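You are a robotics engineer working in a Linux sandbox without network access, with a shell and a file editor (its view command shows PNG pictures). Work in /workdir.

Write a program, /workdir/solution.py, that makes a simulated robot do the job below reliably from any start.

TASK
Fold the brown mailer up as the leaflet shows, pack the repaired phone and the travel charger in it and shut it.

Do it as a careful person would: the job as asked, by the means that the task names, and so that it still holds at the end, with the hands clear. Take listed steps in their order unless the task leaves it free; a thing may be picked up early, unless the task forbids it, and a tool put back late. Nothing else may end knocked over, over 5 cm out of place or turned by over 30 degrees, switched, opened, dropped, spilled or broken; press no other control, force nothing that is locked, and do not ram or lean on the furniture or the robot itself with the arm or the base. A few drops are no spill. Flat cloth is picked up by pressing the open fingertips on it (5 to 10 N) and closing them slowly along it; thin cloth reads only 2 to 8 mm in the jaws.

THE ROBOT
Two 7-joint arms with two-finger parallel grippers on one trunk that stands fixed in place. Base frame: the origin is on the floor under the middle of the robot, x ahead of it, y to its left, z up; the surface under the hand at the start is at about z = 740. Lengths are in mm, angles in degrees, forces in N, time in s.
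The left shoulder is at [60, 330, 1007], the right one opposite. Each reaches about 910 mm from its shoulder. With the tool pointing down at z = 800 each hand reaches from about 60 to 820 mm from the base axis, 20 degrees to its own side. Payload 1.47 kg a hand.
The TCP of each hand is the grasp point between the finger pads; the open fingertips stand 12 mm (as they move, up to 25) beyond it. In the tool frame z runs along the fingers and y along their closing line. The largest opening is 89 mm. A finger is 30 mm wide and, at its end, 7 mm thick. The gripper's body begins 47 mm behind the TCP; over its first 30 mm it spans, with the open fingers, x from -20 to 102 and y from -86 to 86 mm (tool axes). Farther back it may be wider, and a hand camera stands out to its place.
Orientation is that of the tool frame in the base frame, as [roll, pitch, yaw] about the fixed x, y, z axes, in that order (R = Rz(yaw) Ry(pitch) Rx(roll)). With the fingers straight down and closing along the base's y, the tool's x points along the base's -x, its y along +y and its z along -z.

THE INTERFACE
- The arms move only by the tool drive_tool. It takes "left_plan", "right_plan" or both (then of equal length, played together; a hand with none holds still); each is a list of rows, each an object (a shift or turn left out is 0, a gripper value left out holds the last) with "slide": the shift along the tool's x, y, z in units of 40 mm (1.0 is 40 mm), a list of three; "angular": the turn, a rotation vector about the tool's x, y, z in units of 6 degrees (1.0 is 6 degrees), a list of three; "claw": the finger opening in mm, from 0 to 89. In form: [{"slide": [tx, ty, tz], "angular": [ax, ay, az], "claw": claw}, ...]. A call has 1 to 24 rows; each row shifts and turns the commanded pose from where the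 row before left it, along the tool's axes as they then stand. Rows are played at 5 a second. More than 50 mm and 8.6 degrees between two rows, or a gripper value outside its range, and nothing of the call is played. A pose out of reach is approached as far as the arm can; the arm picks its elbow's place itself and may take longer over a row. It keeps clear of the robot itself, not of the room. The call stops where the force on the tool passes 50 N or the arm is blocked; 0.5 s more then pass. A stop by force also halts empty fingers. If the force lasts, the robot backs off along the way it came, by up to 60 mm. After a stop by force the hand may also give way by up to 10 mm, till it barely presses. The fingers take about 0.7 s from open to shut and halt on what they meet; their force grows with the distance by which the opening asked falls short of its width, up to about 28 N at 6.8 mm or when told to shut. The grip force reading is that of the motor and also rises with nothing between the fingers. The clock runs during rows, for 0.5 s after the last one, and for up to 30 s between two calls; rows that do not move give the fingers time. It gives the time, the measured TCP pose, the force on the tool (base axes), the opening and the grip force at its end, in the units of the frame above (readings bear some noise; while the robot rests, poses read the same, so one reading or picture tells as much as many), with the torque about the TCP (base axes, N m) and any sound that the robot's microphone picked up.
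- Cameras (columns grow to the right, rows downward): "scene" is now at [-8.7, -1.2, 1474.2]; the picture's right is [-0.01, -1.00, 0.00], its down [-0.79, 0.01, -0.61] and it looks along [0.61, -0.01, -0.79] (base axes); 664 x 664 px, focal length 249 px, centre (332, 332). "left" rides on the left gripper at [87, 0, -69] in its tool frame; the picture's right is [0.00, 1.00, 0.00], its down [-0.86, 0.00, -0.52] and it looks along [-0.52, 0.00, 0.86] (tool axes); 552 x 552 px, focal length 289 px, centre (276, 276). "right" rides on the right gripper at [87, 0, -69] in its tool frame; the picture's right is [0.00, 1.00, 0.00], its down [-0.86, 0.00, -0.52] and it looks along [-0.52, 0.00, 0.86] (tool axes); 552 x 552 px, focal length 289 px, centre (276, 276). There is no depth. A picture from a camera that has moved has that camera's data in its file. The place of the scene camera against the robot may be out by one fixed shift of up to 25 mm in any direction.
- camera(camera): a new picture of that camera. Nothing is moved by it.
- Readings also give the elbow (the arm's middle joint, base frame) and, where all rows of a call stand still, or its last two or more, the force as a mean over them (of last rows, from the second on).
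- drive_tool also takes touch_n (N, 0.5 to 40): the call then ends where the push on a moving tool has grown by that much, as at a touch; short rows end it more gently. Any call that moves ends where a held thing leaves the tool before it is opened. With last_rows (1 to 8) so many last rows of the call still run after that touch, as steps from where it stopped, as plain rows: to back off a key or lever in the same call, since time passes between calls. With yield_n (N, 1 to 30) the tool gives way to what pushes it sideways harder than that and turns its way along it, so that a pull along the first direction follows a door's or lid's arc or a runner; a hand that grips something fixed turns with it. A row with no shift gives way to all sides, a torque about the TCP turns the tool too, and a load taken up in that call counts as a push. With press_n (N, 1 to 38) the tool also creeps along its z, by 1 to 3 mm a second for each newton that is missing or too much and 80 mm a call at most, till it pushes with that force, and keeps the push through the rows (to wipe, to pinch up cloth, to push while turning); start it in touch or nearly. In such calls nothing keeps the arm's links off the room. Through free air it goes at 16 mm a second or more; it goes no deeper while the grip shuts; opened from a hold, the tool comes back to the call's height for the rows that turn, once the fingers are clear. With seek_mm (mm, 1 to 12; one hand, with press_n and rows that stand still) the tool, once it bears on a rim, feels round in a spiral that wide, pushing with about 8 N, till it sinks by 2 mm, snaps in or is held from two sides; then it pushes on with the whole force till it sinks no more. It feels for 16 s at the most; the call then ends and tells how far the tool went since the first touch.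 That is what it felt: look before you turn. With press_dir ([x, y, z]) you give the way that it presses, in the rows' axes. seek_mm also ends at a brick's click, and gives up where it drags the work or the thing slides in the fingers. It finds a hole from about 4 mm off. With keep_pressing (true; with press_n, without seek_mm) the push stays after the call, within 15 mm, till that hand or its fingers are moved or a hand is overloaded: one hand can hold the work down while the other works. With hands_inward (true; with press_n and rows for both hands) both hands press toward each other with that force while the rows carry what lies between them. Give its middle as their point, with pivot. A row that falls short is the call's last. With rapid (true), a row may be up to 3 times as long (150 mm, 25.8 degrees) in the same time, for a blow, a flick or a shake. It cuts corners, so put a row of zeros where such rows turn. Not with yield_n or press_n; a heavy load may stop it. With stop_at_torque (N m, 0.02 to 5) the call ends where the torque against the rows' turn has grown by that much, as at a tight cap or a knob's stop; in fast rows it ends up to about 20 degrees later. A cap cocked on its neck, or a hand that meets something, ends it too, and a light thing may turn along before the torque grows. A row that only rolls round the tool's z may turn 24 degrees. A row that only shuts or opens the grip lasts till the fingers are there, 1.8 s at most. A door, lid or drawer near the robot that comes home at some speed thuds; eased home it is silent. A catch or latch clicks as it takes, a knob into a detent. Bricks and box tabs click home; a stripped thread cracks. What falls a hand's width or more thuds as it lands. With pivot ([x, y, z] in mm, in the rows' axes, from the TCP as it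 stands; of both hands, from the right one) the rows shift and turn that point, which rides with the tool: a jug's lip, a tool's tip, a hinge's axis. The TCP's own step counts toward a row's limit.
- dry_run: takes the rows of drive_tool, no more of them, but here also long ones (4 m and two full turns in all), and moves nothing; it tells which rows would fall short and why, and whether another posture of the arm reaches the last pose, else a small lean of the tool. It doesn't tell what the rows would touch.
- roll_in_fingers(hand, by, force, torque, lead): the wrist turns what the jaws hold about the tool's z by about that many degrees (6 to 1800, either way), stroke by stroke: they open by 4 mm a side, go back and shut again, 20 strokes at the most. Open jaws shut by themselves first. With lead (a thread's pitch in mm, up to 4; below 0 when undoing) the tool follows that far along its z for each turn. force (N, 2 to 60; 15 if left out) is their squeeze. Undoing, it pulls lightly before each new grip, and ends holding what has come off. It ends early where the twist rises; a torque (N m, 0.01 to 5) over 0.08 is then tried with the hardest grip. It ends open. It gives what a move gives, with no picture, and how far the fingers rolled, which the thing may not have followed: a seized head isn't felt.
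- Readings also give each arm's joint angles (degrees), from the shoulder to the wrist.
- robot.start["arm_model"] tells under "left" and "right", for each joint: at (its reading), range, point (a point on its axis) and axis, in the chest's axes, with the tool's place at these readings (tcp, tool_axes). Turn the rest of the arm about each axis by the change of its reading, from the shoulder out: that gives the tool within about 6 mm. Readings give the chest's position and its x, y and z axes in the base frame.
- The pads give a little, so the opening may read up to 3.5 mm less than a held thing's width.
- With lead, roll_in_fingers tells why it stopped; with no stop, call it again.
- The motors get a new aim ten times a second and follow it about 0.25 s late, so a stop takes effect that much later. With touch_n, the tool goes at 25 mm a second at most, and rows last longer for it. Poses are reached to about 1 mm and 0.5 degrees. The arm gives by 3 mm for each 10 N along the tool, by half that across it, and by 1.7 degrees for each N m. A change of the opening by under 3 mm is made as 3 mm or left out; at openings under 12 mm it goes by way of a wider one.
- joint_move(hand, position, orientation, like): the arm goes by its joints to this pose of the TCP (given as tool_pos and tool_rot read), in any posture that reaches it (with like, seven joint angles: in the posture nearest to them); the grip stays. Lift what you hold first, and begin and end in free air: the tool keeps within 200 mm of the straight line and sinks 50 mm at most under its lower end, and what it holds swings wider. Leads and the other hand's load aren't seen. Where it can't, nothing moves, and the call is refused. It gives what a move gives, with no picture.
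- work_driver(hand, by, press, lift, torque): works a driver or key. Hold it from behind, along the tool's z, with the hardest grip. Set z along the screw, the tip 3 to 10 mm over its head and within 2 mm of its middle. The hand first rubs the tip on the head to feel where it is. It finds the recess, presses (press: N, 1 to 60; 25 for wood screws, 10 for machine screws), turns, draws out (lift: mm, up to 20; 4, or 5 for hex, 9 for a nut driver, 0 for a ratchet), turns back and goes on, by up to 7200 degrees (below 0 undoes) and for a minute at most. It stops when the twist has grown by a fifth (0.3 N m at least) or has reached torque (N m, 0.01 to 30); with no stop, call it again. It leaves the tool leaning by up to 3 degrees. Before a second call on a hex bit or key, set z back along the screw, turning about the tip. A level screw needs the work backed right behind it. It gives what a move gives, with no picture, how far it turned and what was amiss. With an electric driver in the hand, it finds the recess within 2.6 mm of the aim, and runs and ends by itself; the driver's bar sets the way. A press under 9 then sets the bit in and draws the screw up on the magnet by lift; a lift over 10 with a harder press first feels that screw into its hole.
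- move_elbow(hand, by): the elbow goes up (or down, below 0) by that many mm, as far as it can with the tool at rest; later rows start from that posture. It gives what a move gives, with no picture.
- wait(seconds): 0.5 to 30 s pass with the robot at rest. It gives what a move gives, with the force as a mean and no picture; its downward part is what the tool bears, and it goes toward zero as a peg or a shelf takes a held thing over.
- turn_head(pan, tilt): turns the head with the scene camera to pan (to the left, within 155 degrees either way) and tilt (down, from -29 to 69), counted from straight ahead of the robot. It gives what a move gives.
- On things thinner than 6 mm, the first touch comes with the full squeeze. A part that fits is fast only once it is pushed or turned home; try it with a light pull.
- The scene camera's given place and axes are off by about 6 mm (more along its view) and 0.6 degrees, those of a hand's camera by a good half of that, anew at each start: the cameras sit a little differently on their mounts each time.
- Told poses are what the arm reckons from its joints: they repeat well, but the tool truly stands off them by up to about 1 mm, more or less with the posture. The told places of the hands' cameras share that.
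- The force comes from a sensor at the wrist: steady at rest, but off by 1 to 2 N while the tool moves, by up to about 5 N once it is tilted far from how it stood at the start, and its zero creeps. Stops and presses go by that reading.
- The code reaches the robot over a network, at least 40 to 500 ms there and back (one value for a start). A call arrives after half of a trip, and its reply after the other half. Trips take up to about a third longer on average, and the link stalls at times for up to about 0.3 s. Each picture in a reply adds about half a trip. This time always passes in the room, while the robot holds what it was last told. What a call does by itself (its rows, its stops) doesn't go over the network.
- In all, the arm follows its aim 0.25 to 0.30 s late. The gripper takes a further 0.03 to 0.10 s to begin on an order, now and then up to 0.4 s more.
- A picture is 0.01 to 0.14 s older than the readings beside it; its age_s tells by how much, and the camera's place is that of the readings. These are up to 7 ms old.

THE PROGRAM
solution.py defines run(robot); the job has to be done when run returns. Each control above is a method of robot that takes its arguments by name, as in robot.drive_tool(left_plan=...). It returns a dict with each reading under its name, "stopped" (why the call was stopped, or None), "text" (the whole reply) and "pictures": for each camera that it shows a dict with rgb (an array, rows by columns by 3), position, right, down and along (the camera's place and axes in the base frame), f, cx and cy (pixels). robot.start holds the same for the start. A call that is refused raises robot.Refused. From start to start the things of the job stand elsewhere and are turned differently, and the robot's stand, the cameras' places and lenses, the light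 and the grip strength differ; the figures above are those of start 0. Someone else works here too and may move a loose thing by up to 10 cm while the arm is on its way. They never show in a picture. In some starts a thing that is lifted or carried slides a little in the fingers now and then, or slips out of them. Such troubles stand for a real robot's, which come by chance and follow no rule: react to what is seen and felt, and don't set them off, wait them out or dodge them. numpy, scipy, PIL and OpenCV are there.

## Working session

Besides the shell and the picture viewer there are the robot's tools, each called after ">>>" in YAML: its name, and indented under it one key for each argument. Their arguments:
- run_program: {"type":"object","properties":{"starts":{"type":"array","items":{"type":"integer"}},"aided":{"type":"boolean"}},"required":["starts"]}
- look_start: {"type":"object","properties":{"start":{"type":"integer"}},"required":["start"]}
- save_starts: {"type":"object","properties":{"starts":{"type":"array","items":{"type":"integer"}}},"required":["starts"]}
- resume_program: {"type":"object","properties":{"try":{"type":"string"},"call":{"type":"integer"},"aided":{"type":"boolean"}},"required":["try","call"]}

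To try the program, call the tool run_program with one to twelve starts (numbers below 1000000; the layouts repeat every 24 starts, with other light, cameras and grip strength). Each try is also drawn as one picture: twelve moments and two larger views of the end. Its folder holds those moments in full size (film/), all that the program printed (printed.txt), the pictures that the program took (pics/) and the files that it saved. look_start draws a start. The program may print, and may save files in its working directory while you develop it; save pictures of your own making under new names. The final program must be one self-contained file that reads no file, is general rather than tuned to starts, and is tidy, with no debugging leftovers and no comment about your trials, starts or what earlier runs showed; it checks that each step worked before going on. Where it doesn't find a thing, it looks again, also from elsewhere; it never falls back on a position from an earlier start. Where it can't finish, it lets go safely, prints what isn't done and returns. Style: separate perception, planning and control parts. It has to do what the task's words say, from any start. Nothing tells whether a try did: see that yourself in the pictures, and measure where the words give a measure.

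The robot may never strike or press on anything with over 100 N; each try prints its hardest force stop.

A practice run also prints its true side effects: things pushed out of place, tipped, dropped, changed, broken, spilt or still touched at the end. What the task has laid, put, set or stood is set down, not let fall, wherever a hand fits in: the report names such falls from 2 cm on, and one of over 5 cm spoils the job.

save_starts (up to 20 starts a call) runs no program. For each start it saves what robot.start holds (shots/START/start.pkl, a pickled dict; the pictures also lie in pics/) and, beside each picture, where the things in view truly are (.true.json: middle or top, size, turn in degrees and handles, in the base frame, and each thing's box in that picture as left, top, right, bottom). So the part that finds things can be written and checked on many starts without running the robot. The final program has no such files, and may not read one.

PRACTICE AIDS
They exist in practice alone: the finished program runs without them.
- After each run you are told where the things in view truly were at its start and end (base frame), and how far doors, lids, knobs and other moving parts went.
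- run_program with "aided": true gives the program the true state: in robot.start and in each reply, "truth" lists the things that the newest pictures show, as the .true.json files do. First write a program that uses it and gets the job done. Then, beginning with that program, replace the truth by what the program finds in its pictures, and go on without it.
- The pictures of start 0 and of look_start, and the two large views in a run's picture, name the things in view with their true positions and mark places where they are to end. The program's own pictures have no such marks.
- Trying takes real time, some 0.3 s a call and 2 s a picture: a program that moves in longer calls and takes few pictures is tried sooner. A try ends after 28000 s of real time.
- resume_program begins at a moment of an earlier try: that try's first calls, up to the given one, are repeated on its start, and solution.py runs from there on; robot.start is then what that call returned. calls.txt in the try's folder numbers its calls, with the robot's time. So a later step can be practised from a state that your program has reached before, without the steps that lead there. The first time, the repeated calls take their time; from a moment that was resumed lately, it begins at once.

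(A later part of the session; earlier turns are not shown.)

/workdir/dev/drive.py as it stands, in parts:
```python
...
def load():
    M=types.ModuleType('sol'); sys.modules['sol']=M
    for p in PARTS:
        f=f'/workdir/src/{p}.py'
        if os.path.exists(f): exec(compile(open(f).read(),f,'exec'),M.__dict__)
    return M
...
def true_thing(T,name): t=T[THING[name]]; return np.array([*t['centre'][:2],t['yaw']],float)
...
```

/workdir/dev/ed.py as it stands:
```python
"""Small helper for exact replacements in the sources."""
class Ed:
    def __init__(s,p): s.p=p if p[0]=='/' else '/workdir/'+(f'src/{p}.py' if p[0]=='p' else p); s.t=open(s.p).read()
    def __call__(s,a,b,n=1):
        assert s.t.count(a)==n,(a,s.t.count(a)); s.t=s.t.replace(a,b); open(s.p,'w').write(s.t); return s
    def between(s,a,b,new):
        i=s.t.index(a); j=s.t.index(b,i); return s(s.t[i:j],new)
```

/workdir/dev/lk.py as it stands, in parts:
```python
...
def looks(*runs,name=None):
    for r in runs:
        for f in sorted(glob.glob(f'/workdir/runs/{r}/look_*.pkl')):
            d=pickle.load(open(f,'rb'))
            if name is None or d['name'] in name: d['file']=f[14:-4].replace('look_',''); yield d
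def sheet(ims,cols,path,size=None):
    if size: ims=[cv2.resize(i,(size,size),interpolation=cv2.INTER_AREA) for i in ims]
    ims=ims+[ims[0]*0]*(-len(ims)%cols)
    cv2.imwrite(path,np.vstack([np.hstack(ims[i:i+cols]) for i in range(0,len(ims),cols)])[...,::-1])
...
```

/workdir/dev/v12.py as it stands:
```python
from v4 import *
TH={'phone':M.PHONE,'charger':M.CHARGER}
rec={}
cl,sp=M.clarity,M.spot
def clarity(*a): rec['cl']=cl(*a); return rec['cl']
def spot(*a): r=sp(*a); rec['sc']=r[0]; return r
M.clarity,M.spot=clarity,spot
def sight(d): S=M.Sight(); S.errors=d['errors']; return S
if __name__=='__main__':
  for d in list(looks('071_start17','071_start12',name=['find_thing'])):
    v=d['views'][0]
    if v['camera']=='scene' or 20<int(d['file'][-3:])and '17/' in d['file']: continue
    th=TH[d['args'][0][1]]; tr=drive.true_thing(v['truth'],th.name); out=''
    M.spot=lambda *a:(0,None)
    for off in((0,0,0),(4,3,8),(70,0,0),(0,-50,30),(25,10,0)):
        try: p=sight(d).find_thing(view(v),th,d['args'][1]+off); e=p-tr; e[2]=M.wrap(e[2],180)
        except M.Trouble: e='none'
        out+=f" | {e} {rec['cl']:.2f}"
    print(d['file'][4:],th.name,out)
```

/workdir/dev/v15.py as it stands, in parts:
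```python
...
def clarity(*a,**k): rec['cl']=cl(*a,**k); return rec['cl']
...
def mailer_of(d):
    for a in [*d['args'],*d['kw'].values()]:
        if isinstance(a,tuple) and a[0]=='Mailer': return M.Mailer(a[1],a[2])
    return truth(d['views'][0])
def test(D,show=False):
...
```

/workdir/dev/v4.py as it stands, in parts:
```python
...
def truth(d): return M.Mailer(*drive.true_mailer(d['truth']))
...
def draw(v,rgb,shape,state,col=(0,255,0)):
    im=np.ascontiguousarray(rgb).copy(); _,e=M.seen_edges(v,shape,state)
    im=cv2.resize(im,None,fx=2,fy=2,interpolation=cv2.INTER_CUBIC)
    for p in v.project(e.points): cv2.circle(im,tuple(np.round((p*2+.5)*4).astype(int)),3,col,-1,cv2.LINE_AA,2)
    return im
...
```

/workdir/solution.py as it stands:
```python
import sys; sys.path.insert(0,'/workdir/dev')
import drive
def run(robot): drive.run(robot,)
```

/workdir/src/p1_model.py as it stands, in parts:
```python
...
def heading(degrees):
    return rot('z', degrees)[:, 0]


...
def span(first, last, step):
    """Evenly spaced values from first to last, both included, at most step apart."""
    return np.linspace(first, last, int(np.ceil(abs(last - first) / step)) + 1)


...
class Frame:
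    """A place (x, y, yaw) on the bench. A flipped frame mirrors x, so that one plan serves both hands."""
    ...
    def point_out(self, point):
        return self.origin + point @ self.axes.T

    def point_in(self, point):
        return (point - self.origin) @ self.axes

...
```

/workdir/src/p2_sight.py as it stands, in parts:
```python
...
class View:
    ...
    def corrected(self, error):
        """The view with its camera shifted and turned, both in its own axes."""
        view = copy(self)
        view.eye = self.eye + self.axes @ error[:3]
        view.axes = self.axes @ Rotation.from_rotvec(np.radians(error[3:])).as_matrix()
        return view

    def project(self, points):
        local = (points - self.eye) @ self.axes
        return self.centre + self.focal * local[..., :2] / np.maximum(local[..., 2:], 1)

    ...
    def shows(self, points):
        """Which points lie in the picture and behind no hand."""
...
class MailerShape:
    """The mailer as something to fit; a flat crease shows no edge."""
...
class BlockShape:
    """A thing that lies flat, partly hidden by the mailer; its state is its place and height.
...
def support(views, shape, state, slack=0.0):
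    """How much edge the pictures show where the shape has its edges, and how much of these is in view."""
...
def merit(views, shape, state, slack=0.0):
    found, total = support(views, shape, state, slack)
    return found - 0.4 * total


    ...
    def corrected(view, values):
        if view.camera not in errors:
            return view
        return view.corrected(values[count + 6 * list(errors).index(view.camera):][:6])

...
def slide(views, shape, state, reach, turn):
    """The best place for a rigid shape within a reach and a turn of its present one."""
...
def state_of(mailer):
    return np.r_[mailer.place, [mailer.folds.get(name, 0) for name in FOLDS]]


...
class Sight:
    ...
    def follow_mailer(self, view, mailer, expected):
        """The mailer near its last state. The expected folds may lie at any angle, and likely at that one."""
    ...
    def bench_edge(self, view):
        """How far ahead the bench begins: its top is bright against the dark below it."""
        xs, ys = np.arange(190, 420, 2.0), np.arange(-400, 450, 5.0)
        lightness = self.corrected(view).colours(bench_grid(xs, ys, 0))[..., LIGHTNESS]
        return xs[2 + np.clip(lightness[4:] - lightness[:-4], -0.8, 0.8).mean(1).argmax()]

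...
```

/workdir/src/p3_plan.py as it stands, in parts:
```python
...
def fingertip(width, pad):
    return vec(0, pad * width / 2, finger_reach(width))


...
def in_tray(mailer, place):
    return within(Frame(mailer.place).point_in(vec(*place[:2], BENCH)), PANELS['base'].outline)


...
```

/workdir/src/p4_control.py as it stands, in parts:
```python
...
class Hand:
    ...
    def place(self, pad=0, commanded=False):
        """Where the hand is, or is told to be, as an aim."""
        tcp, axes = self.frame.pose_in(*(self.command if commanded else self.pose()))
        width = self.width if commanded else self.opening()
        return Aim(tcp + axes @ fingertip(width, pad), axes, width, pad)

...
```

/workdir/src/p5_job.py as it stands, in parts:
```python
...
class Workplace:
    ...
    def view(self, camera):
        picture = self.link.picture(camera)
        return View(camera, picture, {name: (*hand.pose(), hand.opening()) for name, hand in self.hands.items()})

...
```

```bash
cd /workdir/dev; grep -n "SEEN" ../runs/073_start4/log.txt | sed -n '67,72p' | cut -c1-150; cat > v13.py <<'E'
from v15 import *
def L(r,n): return pickle.load(open(f'/workdir/runs/073_start{r}/look_{n:03d}.pkl','rb'))
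g=lambda im:(255*(im/255)**.7).astype(np.uint8)
ims=[]
d=L(4,72); v=d['views'][0]; ims.append(g(cv2.resize(np.asarray(v['picture']['rgb'])[150:400,300:550],(660,660),interpolation=cv2.INTER_CUBIC)))
d=L(1,74); v=d['views'][0]; V=sight(d).corrected(view(v))
for m in(M.Mailer(*d['result'][1:]),truth(v)):
    st=M.state_of(m); print(M.support([V],M.MailerShape(),st),M.merit([V],M.MailerShape(),st))
    ims.append(g(cv2.resize(draw(V,v['picture']['rgb'],M.MailerShape(),st)[300:900,300:900],(660,660))))
for n in(52,56):
    d=L(0,n); v=d['views'][0]; V=sight(d).corrected(view(v)); tr=drive.true_thing(v['truth'],'phone'); z=v['truth']['repaired phone']['centre'][2]-748
    sh=M.BlockShape(M.PHONE,mailer_of(d)); print(n,d['args'][2:],tr,M.clarity([V],sh,np.r_[tr,z]),M.clarity([V],sh,np.r_[tr,z],slack=3))
    ims.append(g(cv2.resize(draw(V,v['picture']['rgb'],sh,np.r_[tr,z])[200:900,200:900],(660,660))))
sheet(ims,3,'a.png',560)
E
python v13.py
```

```text
813:   SEEN 67 find_thing r charger [ 582.3 -285.9   58.5] ERR [-0.7  1.1 -0.5] sc1.00 cl0.86 (0.0s)
818:   SEEN 68 held_thing r charger [460.8 -66.8  87.8] ERR [-1.2  2.2 -0.2] scnan cl0.79 (0.1s)
830:   SEEN 69 follow_mailer r [463.2  -9.  -92.1] L=-43 ERR [ 2.  -0.7 -0.1]  scnan cl0.84 (2.1s)
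831:   SEEN 70 find_thing r phone [464.3  11.5  -1.9] ERR [-1.7 -2.5  0.1] sc0.76 cl0.86 (0.1s)
832:   SEEN 71 find_thing r charger [458.8 -71.3  88.6] ERR [-1.2 -0.3  0.6] sc1.00 cl0.81 (0.0s)
849:   SEEN 72 follow_mailer l [465.5  -8.6 -92.2] L=-43 ERR [ 1.6  1.5 -0.2]  scnan cl0.84 (2.3s)
(np.float64(415.4031789560471), np.float64(621.7016983449782)) 166.7224996180558
(np.float64(430.1549132672783), np.float64(603.0216965033298)) 188.94623466594635
52 [array([443.5,  16.7,  -0.5]), 80] [444.  16.   0.] 0.2636124799930686 0.9366053608265099
56 [array([444.4,   7.4,  -0.6])] [444.   7.   0.] 0.4288399376182453 0.7211786865064601
```

View /workdir/dev/a.png

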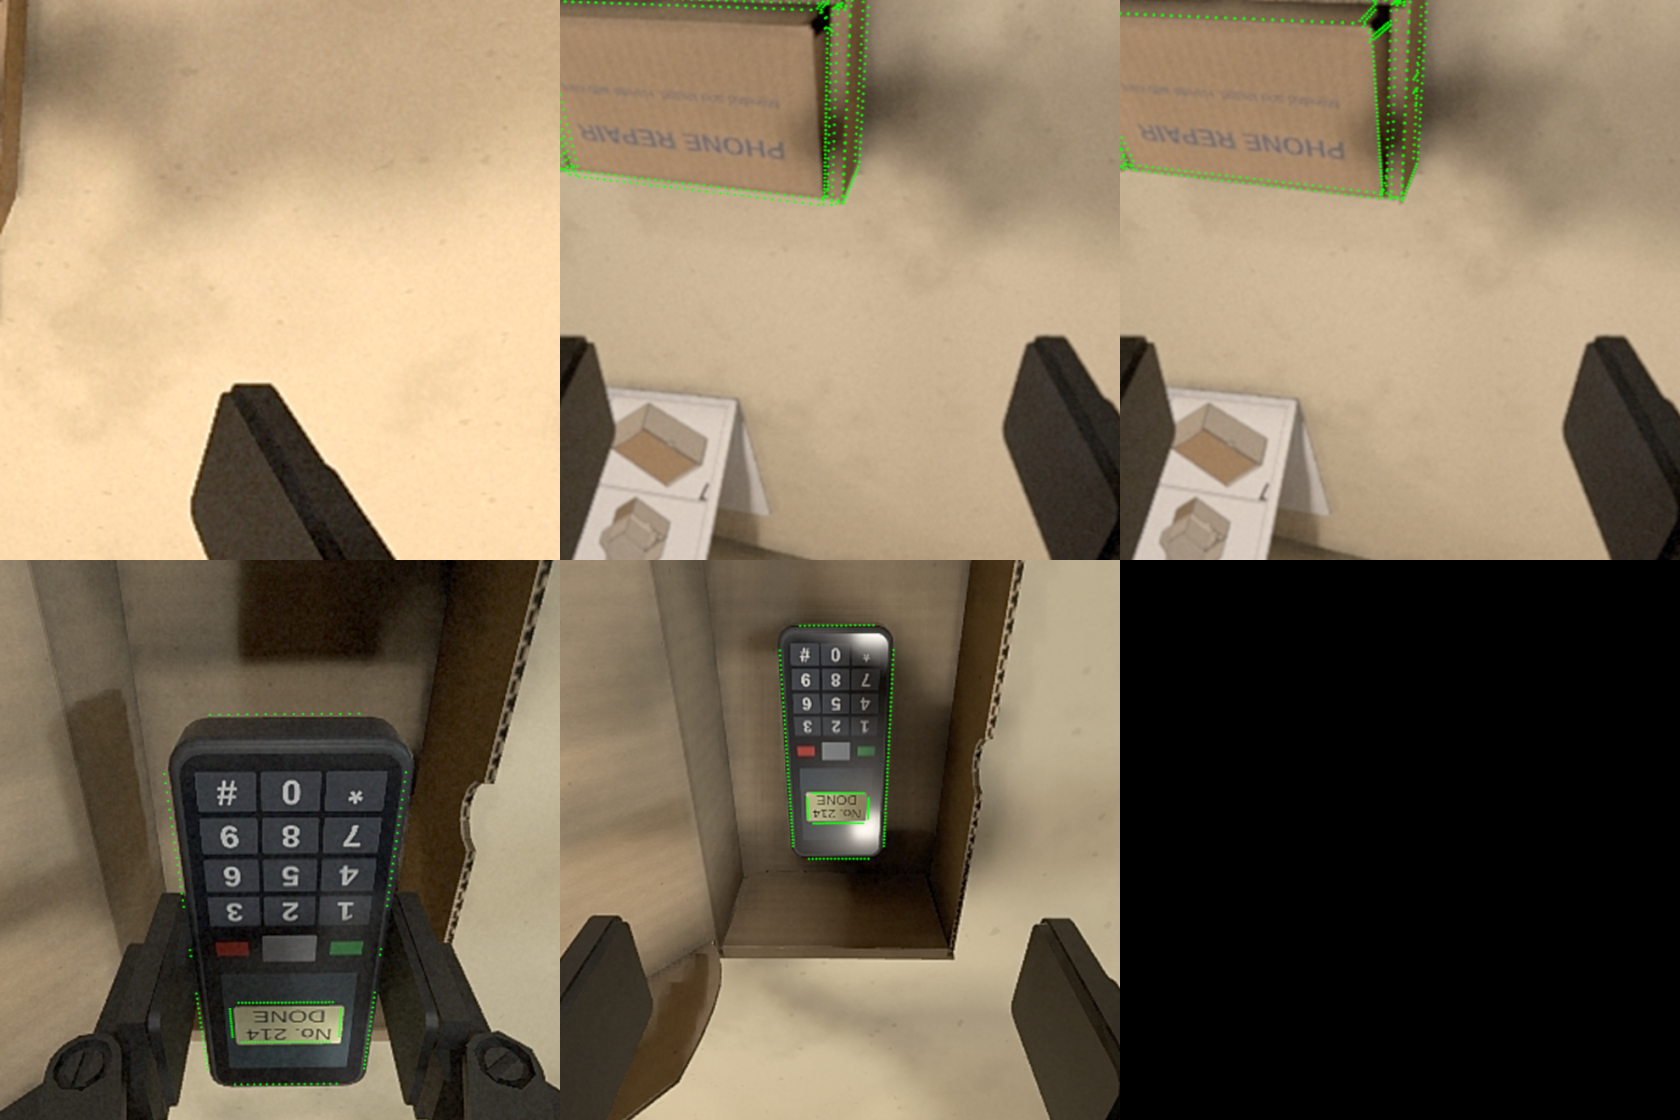

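```bash
cd /workdir/dev; cat > v13.py <<'E'
from v15 import *
def L(r,n): return pickle.load(open(f'/workdir/runs/073_start{r}/look_{n:03d}.pkl','rb'))
g=lambda im:(255*(im/255)**.7).astype(np.uint8)
ims=[]
for r,n in((4,72),(1,73)):
    d=L(r,n); v=d['views'][0]; V=sight(d).corrected(view(v)); t=truth(v); c=V.project(M.Frame(t.place).point_out(M.vec(95,-5,65))).astype(int)
    tcp,ax,w=v['hands']['right']; print(r,M.Frame(t.place).point_in(tcp+ax@M.fingertip(0,0)),t.place)
    ims.append(g(cv2.resize(np.asarray(v['picture']['rgb'])[c[1]-45:c[1]+45,max(0,c[0]-45):c[0]+45],(500,500),interpolation=cv2.INTER_CUBIC)))
sheet(ims,2,'a.png')
E
python v13.py; cd ../runs; for s in 4 8 13; do echo == $s; grep -B9 -A3 -m1 "TROUBLE" 073_start$s/log.txt | cut -c1-200; done; grep -h "held_thing" 073_*/log.txt | cut -c1-120
```

```text
4 [96.5 -5.4 67. ] [464.  -7. -92.]
1 [94.8 -4.1 68.6] [446. -13. -92.]
== 4
54 t83 take:175 joint r[ 609.7 -212.8  163.8] w89 F[-0.3 -0.3  0.2] q[-40  38  66  97 -37  70  78]  
55 t85 take:175 joint r[ 669.3 -154.7  144.1] w89 F[ 0.   0.2 -0.5] q[-11  43  41  77 -28  70  96]  
56 t85 view:37 camer  
   SEEN 6 find_thing r phone [ 667.7 -153.    24.9] ERR [-0.3 -0.  -0.1] sc0.84 cl0.88 (0.1s)
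57 t86 close_in:164 drive r[ 668.1 -152.6   54. ] w69 F[0.1 0.  0.5]  
58 t86 view:37 camer  
   SEEN 7 find_thing r phone [ 667.8 -153.6   24.9] ERR [-0.2 -0.6 -0.1] sc0.89 cl0.86 (0.1s)
59 t89 close_in:164 drive r[ 667.1 -152.9    7.2] w69 F[ 0.   0.1 -0.3] phone=(718,-224,8,25,t0) 
60 t90 take:179 drive r[ 667.2 -152.9    1.9] w0 F[ 0.   0.1 -0.1]  
   TROUBLE the fingers missed the phone
61 t91 free_hands:71 drive r[-163.6 -211.9    1.3] w26 F[ 0.   0.  -0.3]  
62 t95 free_hands:71 drive r[259.9  19.5 150.7] w26 F[0.  0.  0.1]  
63 t96 take_overview:49 joint r[292.3  48.  165. ] w26 F[-0.  -0.1 -0.2] q[-69   2  74 122  -3  56  54]  
== 8
694 t1634 take:175 joint r[ 562.  -282.6  176.4] w88 F[ 0.5 -0.3  0.2] q[-53  18  64 112 -19  61  17]  
695 t1636 take:175 joint r[ 585.5 -246.5  162.4] w88 F[-0.5  0.4 -0.1] q[-22  17  34 107 -11  59  15]  
696 t1638 take:175 joint r[ 611.3 -210.9  148.7] w88 F[ 0.1 -0.4  0. ] q[ 12  21   0 100   0  58  12]  
697 t1638 view:37 camer  
   SEEN 64 find_thing r phone [ 610.9 -210.7  270. ] ERR [-0.1 -0.7  0. ] sc0.91 cl0.85 (0.1s)
698 t1640 close_in:164 drive r[ 611.  -210.7   56.6] w68 F[0.2 0.2 0.4]  
699 t1640 view:37 camer  
   SEEN 65 find_thing r phone [ 611.1 -210.5  269.9] ERR [ 0.1 -0.5 -0.1] sc0.93 cl0.86 (0.1s)
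700 t1644 close_in:164 drive r[ 610.5 -210.8   15.4] w68 F[0.  0.2 1. ] phone=(543,-245,8,-90,t0) touch
   TROUBLE the fingers came down on the phone
701 t1647 free_hands:71 drive r[258.3  19.7 149.5] w68 F[-0.1 -0.3  0. ]  
702 t1648 view_from:41 drive r[242.   37.9 156.1] w88 F[ 0.  -0.4 -0.1]  
703 t1650 view_from:41 joint r[245.4  69.3 157.5] w88 F[-0.1 -0.1 -0.2] q[-17  -1  24 128   5  52 -28]  
== 13
87 t137 bring_to_station:248 joint r[ 565.7 -111.9  123.8] w0 F[-0.5  0.1 -0.1] q[-30  39  66 102 -39  66  42]  
88 t138 bring_to_station:248 joint r[601.6 -41.5 102.5] w0 F[-0.3  0.2  0. ] q[ -6  43  46  86 -33  66  47]  
89 t139 bring_to_station:248 drive r[601.1 -41.1  13.3] w0 F[ 0.4 -0.2 -0.1]  
90 t141 bring_to_station:248 drive r[601.4 -42.1   3. ] w0 F[-0.3 -0.2  0.6]  touch
91 t143 bring_to_station:248 joint l[424.7 295.6 102.5] w0 F[-0.1 -0.4  0. ] q[-103   31  110  144  -37   54   34]  
92 t144 bring_to_station:248 drive l[425.3 294.6  12.9] w0 F[0.  0.  0.3]  
93 t146 bring_to_station:248 drive l[425.3 295.2   2.9] w0 F[-0.1  0.   1. ]  touch
94 t152 bring_to_station:248 drive l[-189.4   83.7    2.6] w0 F[-1.1 -5.3 12.3] r[-149.1  -87.9    2.6] w0 F[-3.3  4.9 13.1] box=(23,-8,24) 
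95 t154 bring_to_station:248 drive r[-145.2  -84.7  141.6] w0 F[ 1.1 -0.3  0.7] box=(23,-7,24) right hand out of reach, approached as far as the arm can: row 4 (row 4: the arm is stretched; short by 1
   TROUBLE the right hand was stopped: right hand out of reach, approached as far as the arm can: row 4 (row 4: the arm is stretched; short by 11.0 mm and 0.0 degrees)
96 t158 free_hands:71 drive r[262.2  20.6 149.7] w0 F[0.2 0.4 0.3]  
97 t160 free_hands:71 drive l[260.2 -49.8 145.2] w0 F[ 0.1 -0.4 -0.1]  
98 t161 take_overview:49 joint r[293.9  68.7 165.1] w0 F[ 0.2 -0.2 -0.1] q[-34   1  38 123   0  57  10]  
   SEEN 52 held_thing r phone [442.9  25.9  -0.3] ERR [-1.1  9.9 -0.3] scnan cl0.88 (0.1s)
   SEEN 63 held_thing r phone [447.3   8.1 178.2] ERR [ 0.3 -0.9  0.2] scnan cl0.90 (0.2s)
   SEEN 69 held_thing r charger [442.7 -72.6  87.6] ERR [-1.3 -0.6 -0.4] scnan cl0.88 (0.1s)
   SEEN 58 held_thing r phone [438.3  22.  177.7] ERR [ 0.3 -0.  -0.3] scnan cl0.91 (0.1s)
   SEEN 64 held_thing r charger [435.9 -63.8  88.4] ERR [0.9 0.2 0.4] scnan cl0.88 (0.1s)
   SEEN 62 held_thing r phone [461.6  12.   -1.8] ERR [-0.4 -2.   0.2] scnan cl0.84 (0.1s)
   SEEN 68 held_thing r charger [460.8 -66.8  87.8] ERR [-1.2  2.2 -0.2] scnan cl0.79 (0.1s)
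   SEEN 60 held_thing r phone [435.1  15.7 179.3] ERR [0.1 1.7 0.3] scnan cl0.93 (0.2s)
   SEEN 66 held_thing r charger [433.2 -63.5  89. ] ERR [ 0.2  0.5 -0. ] scnan cl0.82 (0.1s)
   SEEN 71 held_thing r phone [440.7   7.9 178.5] ERR [ 0.7 -0.1  0.5] scnan cl0.93 (0.2s)
   SEEN 77 held_thing r charger [440.  -74.5  87.6] ERR [-0.  -1.5  0.6] scnan cl0.87 (0.1s)
```

View /workdir/dev/a.png

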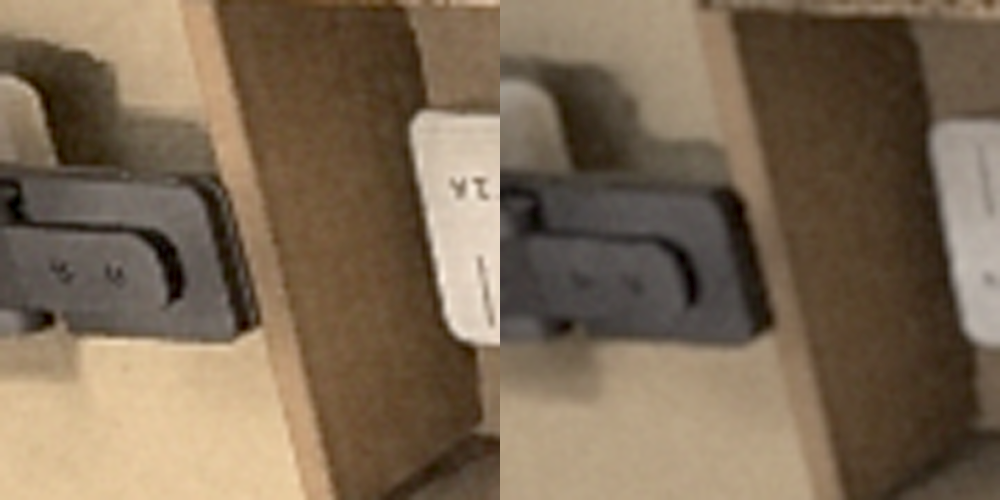

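```bash
cd /workdir/dev; cat > v17.py <<'E'
from v15 import *
def L(r,n): return pickle.load(open(f'/workdir/runs/073_start{r}/look_{n:03d}.pkl','rb'))
d=L(0,52); v=d['views'][0]; V=sight(d).corrected(view(v)); sh=M.BlockShape(M.PHONE,mailer_of(d),True); place=d['args'][2]; along=M.heading(place[2]+90)
for sag in(0,3,6): print(sag,' '.join(f'{100*cl([V],sh,np.r_[place+along*s,80-sag],slack=3):3.0f}' for s in range(-14,15,2)))
for sag in(0,3,6):
  for s in(-2,0,4,8):
    st=M.fit([V],sh,np.r_[place+along*s,80-sag],M.vec(4,4,2,3),scales=(4,3,2,2,1.4)); print(sag,s,st,round(cl([V],sh,st),2))
for r in(1,5,8,13):
    d=[d for d in looks(f'073_start{r}',name=['follow_mailer'])][-1]; v=d['views'][0]; t=truth(v); m=M.Mailer(*d['args'][0][1:]); V=sight(d).corrected(view(v))
    print(r,t.folds['lid'],t.folds['tuck'])
    for ex in({'lid':91,'tuck':98},{'lid':72,'tuck':102}):
        q=sight(d).follow_mailer(view(v),m,ex); print('  ',ex,round(q.folds['lid']),round(q.folds['tuck']),err(q,t))
    st=M.state_of(t); out=''
    for l,tk in((91,88),(86,94),(80,98),(72,102),(64,108)):
        st[3+M.FOLDS.index('lid')],st[3+M.FOLDS.index('tuck')]=l,tk; f=M.fit([V],M.MailerShape(),st,M.SAG); out+=f' | {l}->{f[3+M.FOLDS.index("lid")]:.0f} {M.merit([V],M.MailerShape(),f):.0f}'
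    print(out)
E
python v17.py
```

```text
0  53  48  45  48  54  61  78  88  74  51  57  71  61  61  46
3  44  48  54  53  51  53  56  77  88  83  81  70  65  67  61
6  43  37  43  54  58  54  53  65  68  76  83  89  88  68  55
0 -2 [443.1  16.5  -0.2  79.5] 0.83
0 0 [443.1  16.6  -0.2  79.4] 0.84
0 4 [443.5  24.    0.5  74.4] 0.58
0 8 [443.1  24.5  -0.2  80.7] 0.44
3 -2 [443.4  16.9   0.3  79. ] 0.77
3 0 [443.3  16.8   0.1  79.1] 0.81
3 4 [443.5  20.4   0.5  76.7] 0.72
3 8 [443.   25.7  -0.3  72.9] 0.76
6 -2 [443.2  16.5   0.   74.2] 0.26
6 0 [443.3  18.    0.2  74. ] 0.35
6 4 [443.5  19.1   0.5  77.5] 0.73
6 8 [442.9  25.9  -0.3  72.7] 0.77
1 71.6 102.4
   {'lid': 91, 'tuck': 98} 71 103 [-0.7  2.   0. ] 
   {'lid': 72, 'tuck': 102} 71 103 [-0.7  1.9  0.1] 
 | 91->89 194 | 86->86 169 | 80->82 170 | 72->71 222 | 64->67 181
5 89.9 89.7
   {'lid': 91, 'tuck': 98} 85 99 [-2.  -0.4 -0.2] L-4 T+10
   {'lid': 72, 'tuck': 102} 85 95 [-2.2 -0.2 -0.3] L-5 T+5
 | 91->85 279 | 86->85 260 | 80->84 275 | 72->72 178 | 64->63 156
8 90.8 88.8
   {'lid': 91, 'tuck': 98} 86 97 [-0.7  1.7 -0. ] L-5 T+9
   {'lid': 72, 'tuck': 102} 86 94 [-0.7  2.   0. ] L-5 T+5
 | 91->89 276 | 86->85 260 | 80->84 245 | 72->76 202 | 64->64 147
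13 90.9 88.7
   {'lid': 91, 'tuck': 98} 86 98 [-1.8 -0.8 -0.1] L-5 T+10
   {'lid': 72, 'tuck': 102} 89 95 [-3.4 -0.7 -0.4] T+6
 | 91->89 307 | 86->85 276 | 80->84 275 | 72->73 201 | 64->64 176
```

```bash
cd /workdir/dev; python - <<'E'
from ed import Ed
e=Ed('p2_sight'); e.between("        guesses = [np.r_[place + along * shift, height - sag]","    def bench_edge(",'''        best = 0.6, place
        for sag in (0, 3, 6):
            guesses = [np.r_[place + along * shift, height - sag] for shift in span(-reach, reach, 2)]
            state = max(guesses, key=lambda guess: clarity(views, shape, guess, slack=3))
            state = fit(views, shape, state, vec(4, 4, 2, 1), scales=(4, 3, 2, 2, 1.4, 1))
            best = max(best, (clarity(views, shape, state) - 0.02 * sag, state[:3]), key=lambda option: option[0])
        return best[1]

''')
E
cat > v18.py <<'E'
from v15 import *
D=list(looks('072_start*','073_start*',name=['find_thing','held_thing']))
H=[d for d in D if d['name']=='held_thing']; print(test(H).T)
rng=np.random.default_rng(0)
for name in('phone','charger'):
  tp,fp=[],[]
  for d in D:
    v=d['views'][0]; th=TH[d['args'][0][1]]
    if v['camera']=='scene' or d['name']!='find_thing' or th.name!=name: continue
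    tr=drive.true_thing(v['truth'],name); m=mailer_of(d); V=[sight(d).corrected(view(v))]; sh=M.BlockShape(th,m)
    if not V[0].shows(np.r_[tr[:2],750][None])[0]: continue
    for k in range(7):
        a=rng.uniform(0,360); g=tr+M.heading(a)*(rng.uniform(15,80) if k else 2)
        st=M.fit(V,sh,M.slide(V,sh,np.r_[g,M.CARD*M.in_tray(m,g)],8,9),M.vec(5,5,5,.01)); (tp if np.linalg.norm((st[:3]-tr)[:2])<5 else fp).append(cl(V,sh,st))
  print(name,len(tp),np.sort(tp)[:16].round(2)*100,len(fp),np.sort(fp)[-12:].round(2)*100)
E
python v18.py
```

```text
[[ 1.2 -0.5  0.4 -0.9 -1.7 -0.8 -0.7 -0.9 -0.3 -0.5 -0.3  1.6 -0.4 -2.7 -0.1 -0.9 -0.7  1.3]
 [ 1.7  0.5 -1.1 -0.5 -1.1 -1.5 -0.9  0.5  0.8  1.3  0.1  0.  -2.1  0.1 -1.6 -0.   0.3 -0.1]
 [-0.1  0.   0.4 -0.2 -0.  -0.1  0.2 -0.1  0.1 -0.1 -0.3  0.3  0.2 -0.1  0.2 -0.1  0.6  0.6]]
phone 74 [59. 60. 61. 61. 61. 61. 62. 62. 62. 63. 63. 65. 80. 82. 82. 84.] 402 [59. 59. 60. 60. 60. 61. 66. 71. 71. 71. 74. 74.]Traceback (most recent call last):
  File "/workdir/dev/v18.py", line 14, in <module>
    st=M.fit(V,sh,M.slide(V,sh,np.r_[g,M.CARD*M.in_tray(m,g)],8,9),M.vec(5,5,5,.01)); (tp if np.linalg.norm((st[:3]-tr)[:2])<5 else fp).append(cl(V,sh,st))
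                  ~~~~~~~^^^^^^^^^^^^^^^^^^^^^^^^^^^^^^^^^^^^^^^^^
  File "/workdir/src/p2_sight.py", line 265, in slide
    across = view.across(view.project(edges.points + offsets), normals)
  File "/workdir/src/p2_sight.py", line 77, in across
    slopes = sample(self.slopes, pixels)
  File "/workdir/src/p2_sight.py", line 15, in sample
    flat = pixels.reshape(-1, pixels.shape[-2], 2).astype(np.float32)
           ~~~~~~~~~~~~~~^^^^^^^^^^^^^^^^^^^^^^^^^
ValueError: cannot reshape array of size 0 into shape (0,2)
```

```bash
cd /workdir/dev; python - <<'E'
from ed import Ed
e=Ed('p2_sight')
e('''    flat = pixels.reshape(-1, pixels.shape[-2], 2).astype(np.float32)
''','''    if not pixels.size:
        return np.zeros((*pixels.shape[:-1], image.shape[-1]))
    flat = pixels.reshape(-1, pixels.shape[-2], 2).astype(np.float32)
''')
e('''        guesses = [(place, 0.45)] * (score > (0.7 if shape.dark else 0.82)) + [(near, 0.71)] * (near is not None)
''','''        sure_score, sure_clarity = (0.7, 0.55) if shape.dark else (0.82, 0.71)
        guesses = [(place, 0.45)] * (score > sure_score) + [(near, sure_clarity)] * (near is not None)
''')
E
python v18.py | tail -3
```

```text
 [-0.1  0.   0.4 -0.2  0.  -0.1  0.1 -0.1  0.1 -0.1 -0.3  0.3  0.2 -0.   0.2 -0.1  0.6  0.5]]
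phone 74 [59. 60. 61. 61. 61. 61. 62. 62. 62. 63. 63. 65. 80. 82. 82. 84.] 402 [59. 59. 60. 60. 60. 61. 66. 71. 71. 71. 74. 74.]
charger 46 [68. 71. 73. 74. 79. 80. 80. 80. 81. 81. 82. 83. 83. 83. 83. 83.] 248 [55. 55. 55. 57. 63. 63. 67. 68. 68. 76. 76. 78.]
```

```bash
cd /workdir; ls; wc -l src/*; cat dev/rs.sh; cat dev/ed.py; cat dev/drive.py
```

```text
dev
pics
runs
shots
solution.py
src
start0
  262 src/p1_model.py
  432 src/p2_sight.py
  290 src/p3_plan.py
  242 src/p4_control.py
  557 src/p5_job.py
 1783 total
#!/bin/bash
# writes a dev solution.py: rs.sh "<arguments of drive.run>"
cat > /workdir/solution.py <<EOT
import sys; sys.path.insert(0,'/workdir/dev')
import drive
def run(robot): drive.run(robot,$1)
EOT
"""Small helper for exact replacements in the sources."""
class Ed:
    def __init__(s,p): s.p=p if p[0]=='/' else '/workdir/'+(f'src/{p}.py' if p[0]=='p' else p); s.t=open(s.p).read()
    def __call__(s,a,b,n=1):
        assert s.t.count(a)==n,(a,s.t.count(a)); s.t=s.t.replace(a,b); open(s.p,'w').write(s.t); return s
    def between(s,a,b,new):
        i=s.t.index(a); j=s.t.index(b,i); return s(s.t[i:j],new)
"""Development driver: runs the parts in src with logging, optional truth instead of vision, and resumable states."""
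import os,sys,pickle,time,types,traceback,numpy as np
np.set_printoptions(precision=1,suppress=True,linewidth=220)
PARTS=['p1_model','p2_sight','p3_plan','p4_control','p5_job']
def source(): return ''.join(open(f'/workdir/src/{p}.py').read() for p in PARTS if os.path.exists(f'/workdir/src/{p}.py'))
def load():
    M=types.ModuleType('sol'); sys.modules['sol']=M
    for p in PARTS:
        f=f'/workdir/src/{p}.py'
        if os.path.exists(f): exec(compile(open(f).read(),f,'exec'),M.__dict__)
    return M
NAMES={'front':'front wall','back':'back wall','lid':'lid','tuck':'tuck flap'}
for s in('left','right'):
    NAMES.update({f'{s} {k}':f'{s} {v}' for k,v in {'front ear':'front ear','back ear':'back ear','outer':'outer wall','top':'wall top','inner':'inner wall','wing':'lid wing'}.items()})
THING={'phone':'repaired phone','charger':'travel charger'}
AB=lambda n:''.join(w[0] for w in n.split()).upper()
def true_mailer(T): m=T['brown mailer']; return np.array([*m['centre'][:2],m['yaw']],float),{k:T[v]['now'] for k,v in NAMES.items() if v in T}
def true_thing(T,name): t=T[THING[name]]; return np.array([*t['centre'][:2],t['yaw']],float)
class Stop(BaseException): pass
def run(robot,resume=None,until=None,patch=None,skip=(),record=True,strict=False):
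    M=load(); T={}; log=open('log.txt','w',buffering=1); t0=time.time(); S=types.SimpleNamespace(n=0,shown={},work=None,rec=0,step='')
    def upd(r):
        for t in r.get('truth') or []: T[t['name'].replace('brown mailer ','')]=t
    upd(robot.start)
    def changes():
        if 'brown mailer' not in T or S.work is None or S.work.mailer is None: return ''
        p,f=true_mailer(T); q=S.work.mailer.place; d=M.Frame(q).point_in(np.r_[p[:2],740])[:2]; dy=M.wrap(p[2]-q[2])
        now={AB(k):round(v) for k,v in f.items()}; now['box']=f'({d[0]:.0f},{d[1]:.0f},{dy:.0f})'; now['tilt']=T['brown mailer']['tilt']
        for n in THING:
            if THING[n] in T: t=T[THING[n]]; now[n]=f"({t['centre'][0]:.0f},{t['centre'][1]:.0f},{t['centre'][2]-740:.0f},{t['yaw']:.0f},t{t['tilt']})"
        out=' '.join(f'{k}={v}' for k,v in now.items() if S.shown.get(k,0)!=v); S.shown=now; return out
    call=M.Link.call
    def logged(self,name,**k):
        try: r=call(self,name,**k)
        except M.Trouble as e: log.write(f'   {e}\n'[:300]); raise
        S.n+=1; upd(r); hs=[h for h in('left','right') if h+'_plan' in k or k.get('hand')==h]; where=''
        fr=[f for f in traceback.extract_stack() if f.filename.endswith('p5_job.py')]
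        if S.work:
            for h in hs:
                H=S.work.hands[h]; where+=f' {h[0]}{H.place().point} w{H.opening():.0f} F{H.force()}'
                if name=='joint_move': where+=f' q{H.reading("joint angles").round().astype(int)}'
            for h,H in S.work.hands.items():
                if h not in hs and H.hold: where+=f' [{h[0]}F{H.force().round().astype(int)}]'
        extra=[l[:160] for l in r['text'].split('\n') if 'heard' in l or 'out of reach' in l]+(['touch' if 'as was asked' in r['stopped'] else r['stopped'][:130]] if r.get('stopped') else [])
        log.write(f"{S.n} t{self.readings['time_s']:.0f} {fr[-1].name if fr else ''}:{fr[-1].lineno if fr else ''} {name[:5]}{where} {changes()} {' | '.join(extra)}\n")
        return r
    M.Link.call=logged
    if not hasattr(M,'View'): M.View=lambda camera,picture,hands,*a: (camera,picture,hands)
    view=M.Workplace.view
    def viewed(self,camera):
        v=view(self,camera); S.last=S.__dict__.get('last',[])[-11:]+[(v,dict(camera=camera,picture=S.pic,hands={n:(*h.pose(),h.opening()) for n,h in self.hands.items()},
            joints={n:h.reading('joint angles') for n,h in self.hands.items()},truth=dict(T),call=S.n))]
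        return v
    M.Workplace.view=viewed
    pic=M.Link.picture
    def pictured(self,c): S.pic=pic(self,c); return S.pic
    M.Link.picture=pictured
    def plain(a):
        if isinstance(a,M.Mailer): return ('Mailer',a.place,dict(a.folds))
        if isinstance(a,M.Thing): return ('Thing',a.name)
        if isinstance(a,dict): return {plain(k):plain(v) for k,v in a.items()}
        return a
    def wrapped(name,f):
        def g(self,view,*a,**k):
            views=[view]+(a[0] if name=='calibrate' else []); args=a[1:] if name=='calibrate' else a
            data=[d for v in views for w,d in S.last if w is v]; t=time.time(); res=None; S.cl=S.sc=np.nan
            try: res=f(self,view,*a,**k); return res
            finally:
                if record and data:
                    S.rec+=1; pickle.dump(dict(name=name,views=data,args=[plain(x) for x in args],kw=plain(k),step=S.step,result=plain(res),errors=self.errors),open(f'look_{S.rec:03d}.pkl','wb'))
                msg=''; TT=data[-1]['truth'] if data else T
                if isinstance(res,M.Mailer):
                    msg=f'{res.place} '+' '.join(f'{AB(k)}={res.folds[k]:.0f}' for k in (a[1] if name=='follow_mailer' else ()))
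                    if 'brown mailer' in TT:
                        p,fo=true_mailer(TT); e=np.r_[M.Frame(p).point_in(np.r_[res.place[:2],740])[:2],M.wrap(res.place[2]-p[2])]
                        msg+=f' ERR {e} '+' '.join(f'{AB(k)}{res.folds.get(k,0)-v:+.0f}' for k,v in fo.items() if abs(res.folds.get(k,0)-v)>4)
                elif isinstance(res,np.ndarray) and a and isinstance(a[0],M.Thing):
                    msg=f'{a[0].name} {res}'
                    if THING[a[0].name] in TT: e=res[:3]-true_thing(TT,a[0].name); e[2]=M.wrap(e[2],180); msg+=f' ERR {e}'
                else: msg=(a[0].name+' ' if a and isinstance(a[0],M.Thing) else '')+str(res)
                log.write(f'   SEEN {S.rec} {name} {view.camera[0]} {msg} sc{S.sc:.2f} cl{S.cl:.2f} ({time.time()-t:.1f}s)\n')
        return g
    cl,sp=M.clarity,M.spot
    def clarity(*a,**k): S.cl=cl(*a,**k); return S.cl
    def spot(*a): r=sp(*a); S.sc=r[0]; return r
    M.clarity,M.spot=clarity,spot
    for name in('follow_mailer','find_blank','calibrate','find_thing','held_thing','bench_edge'):
        setattr(M.Sight,name,wrapped(name,getattr(M.Sight,name)))
    init=M.Workplace.__init__
    def inited(self,robot): init(self,robot); S.work=self
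    M.Workplace.__init__=inited
    def save(work,tag):
        holds={id(v):k for k,v in M.__dict__.items() if isinstance(v,M.Aim)}
        st=dict(T=T,n=S.n,step=S.step,model={k:S.model[k] for k in('arm_model','chest position')},
                work={k:v for k,v in work.__dict__.items() if k not in('link','hands','sight','overview','close_view')},sight=work.sight.__dict__,overview=work.overview,
                hands={n:dict(home=h.home,width=h.width,zero=h.zero,command=h.command,pinching=h.pinching,hold=holds.get(id(h.hold),h.hold)) for n,h in work.hands.items()})
        pickle.dump(st,open(f'state_{S.n}.pkl','wb'))
    carry_out=M.carry_out
    def carried_out(work,step):
        if step.words==until: raise Stop
        if step.words in skip or (S.skipping and step.words!=S.skipping): return True
        S.skipping=None; S.step=step.words
        def do():
            save(work,step.words); log.write(f'=== {step.words} (resume at {S.n})\n'); n=S.start=S.n
            if strict and S.prev==step.words and 'bring' not in step.words and 'pack' not in step.words: print('RETRY needed:',step.words); raise Stop
            S.prev=step.words
            try: step.do()
            except M.Trouble as e:
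                log.write(f'   TROUBLE {e}\n')
                if strict and not('phone' in str(e) or 'charger' in str(e) or 'slipped' in str(e)): print(n,'TROUBLE',e); raise Stop
                raise
        def check():
            try: step.check and step.check()
            finally:
                if work.mailer and ('bring' not in step.words or step.done()): print(f'{S.start} {step.words}:',' '.join(f'{AB(k)}={v:.0f}' for k,v in work.mailer.folds.items() if abs(v-S.folds.get(k,0))>3)); S.folds=dict(work.mailer.folds)
        return carry_out(work,step._replace(do=do,check=check))
    M.carry_out=carried_out; S.skipping=S.prev=None; S.folds={}; S.model=robot.start
    if resume:
        st=pickle.load(open('/workdir/runs/'+resume,'rb')); T.update(st['T']); S.n=st['n']; S.skipping=st['step']; S.model=st['model']
        if 'left_tool_pos' not in robot.start: robot.start.update(robot.wait(seconds=.5)); S.n+=1
        robot.start.update(st['model'])
        def restore(work,robot):
            inited(work,robot)
            work.__dict__.update(st['work']); work.sight.__dict__.update(st['sight']); work.overview=st['overview']; work.know(work.mailer); S.folds=dict(work.mailer.folds)
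            for n,d in st['hands'].items():
                work.hands[n].__dict__.update(d)
                if isinstance(d['hold'],str): work.hands[n].hold=getattr(M,d['hold'])
        M.Workplace.__init__=restore
    S.T=T; S.log=log
    if patch: patch(M,S)
    try: M.run(robot)
    except Stop: pass
    print(f'{S.n} calls, {time.time()-t0:.0f} s')
```

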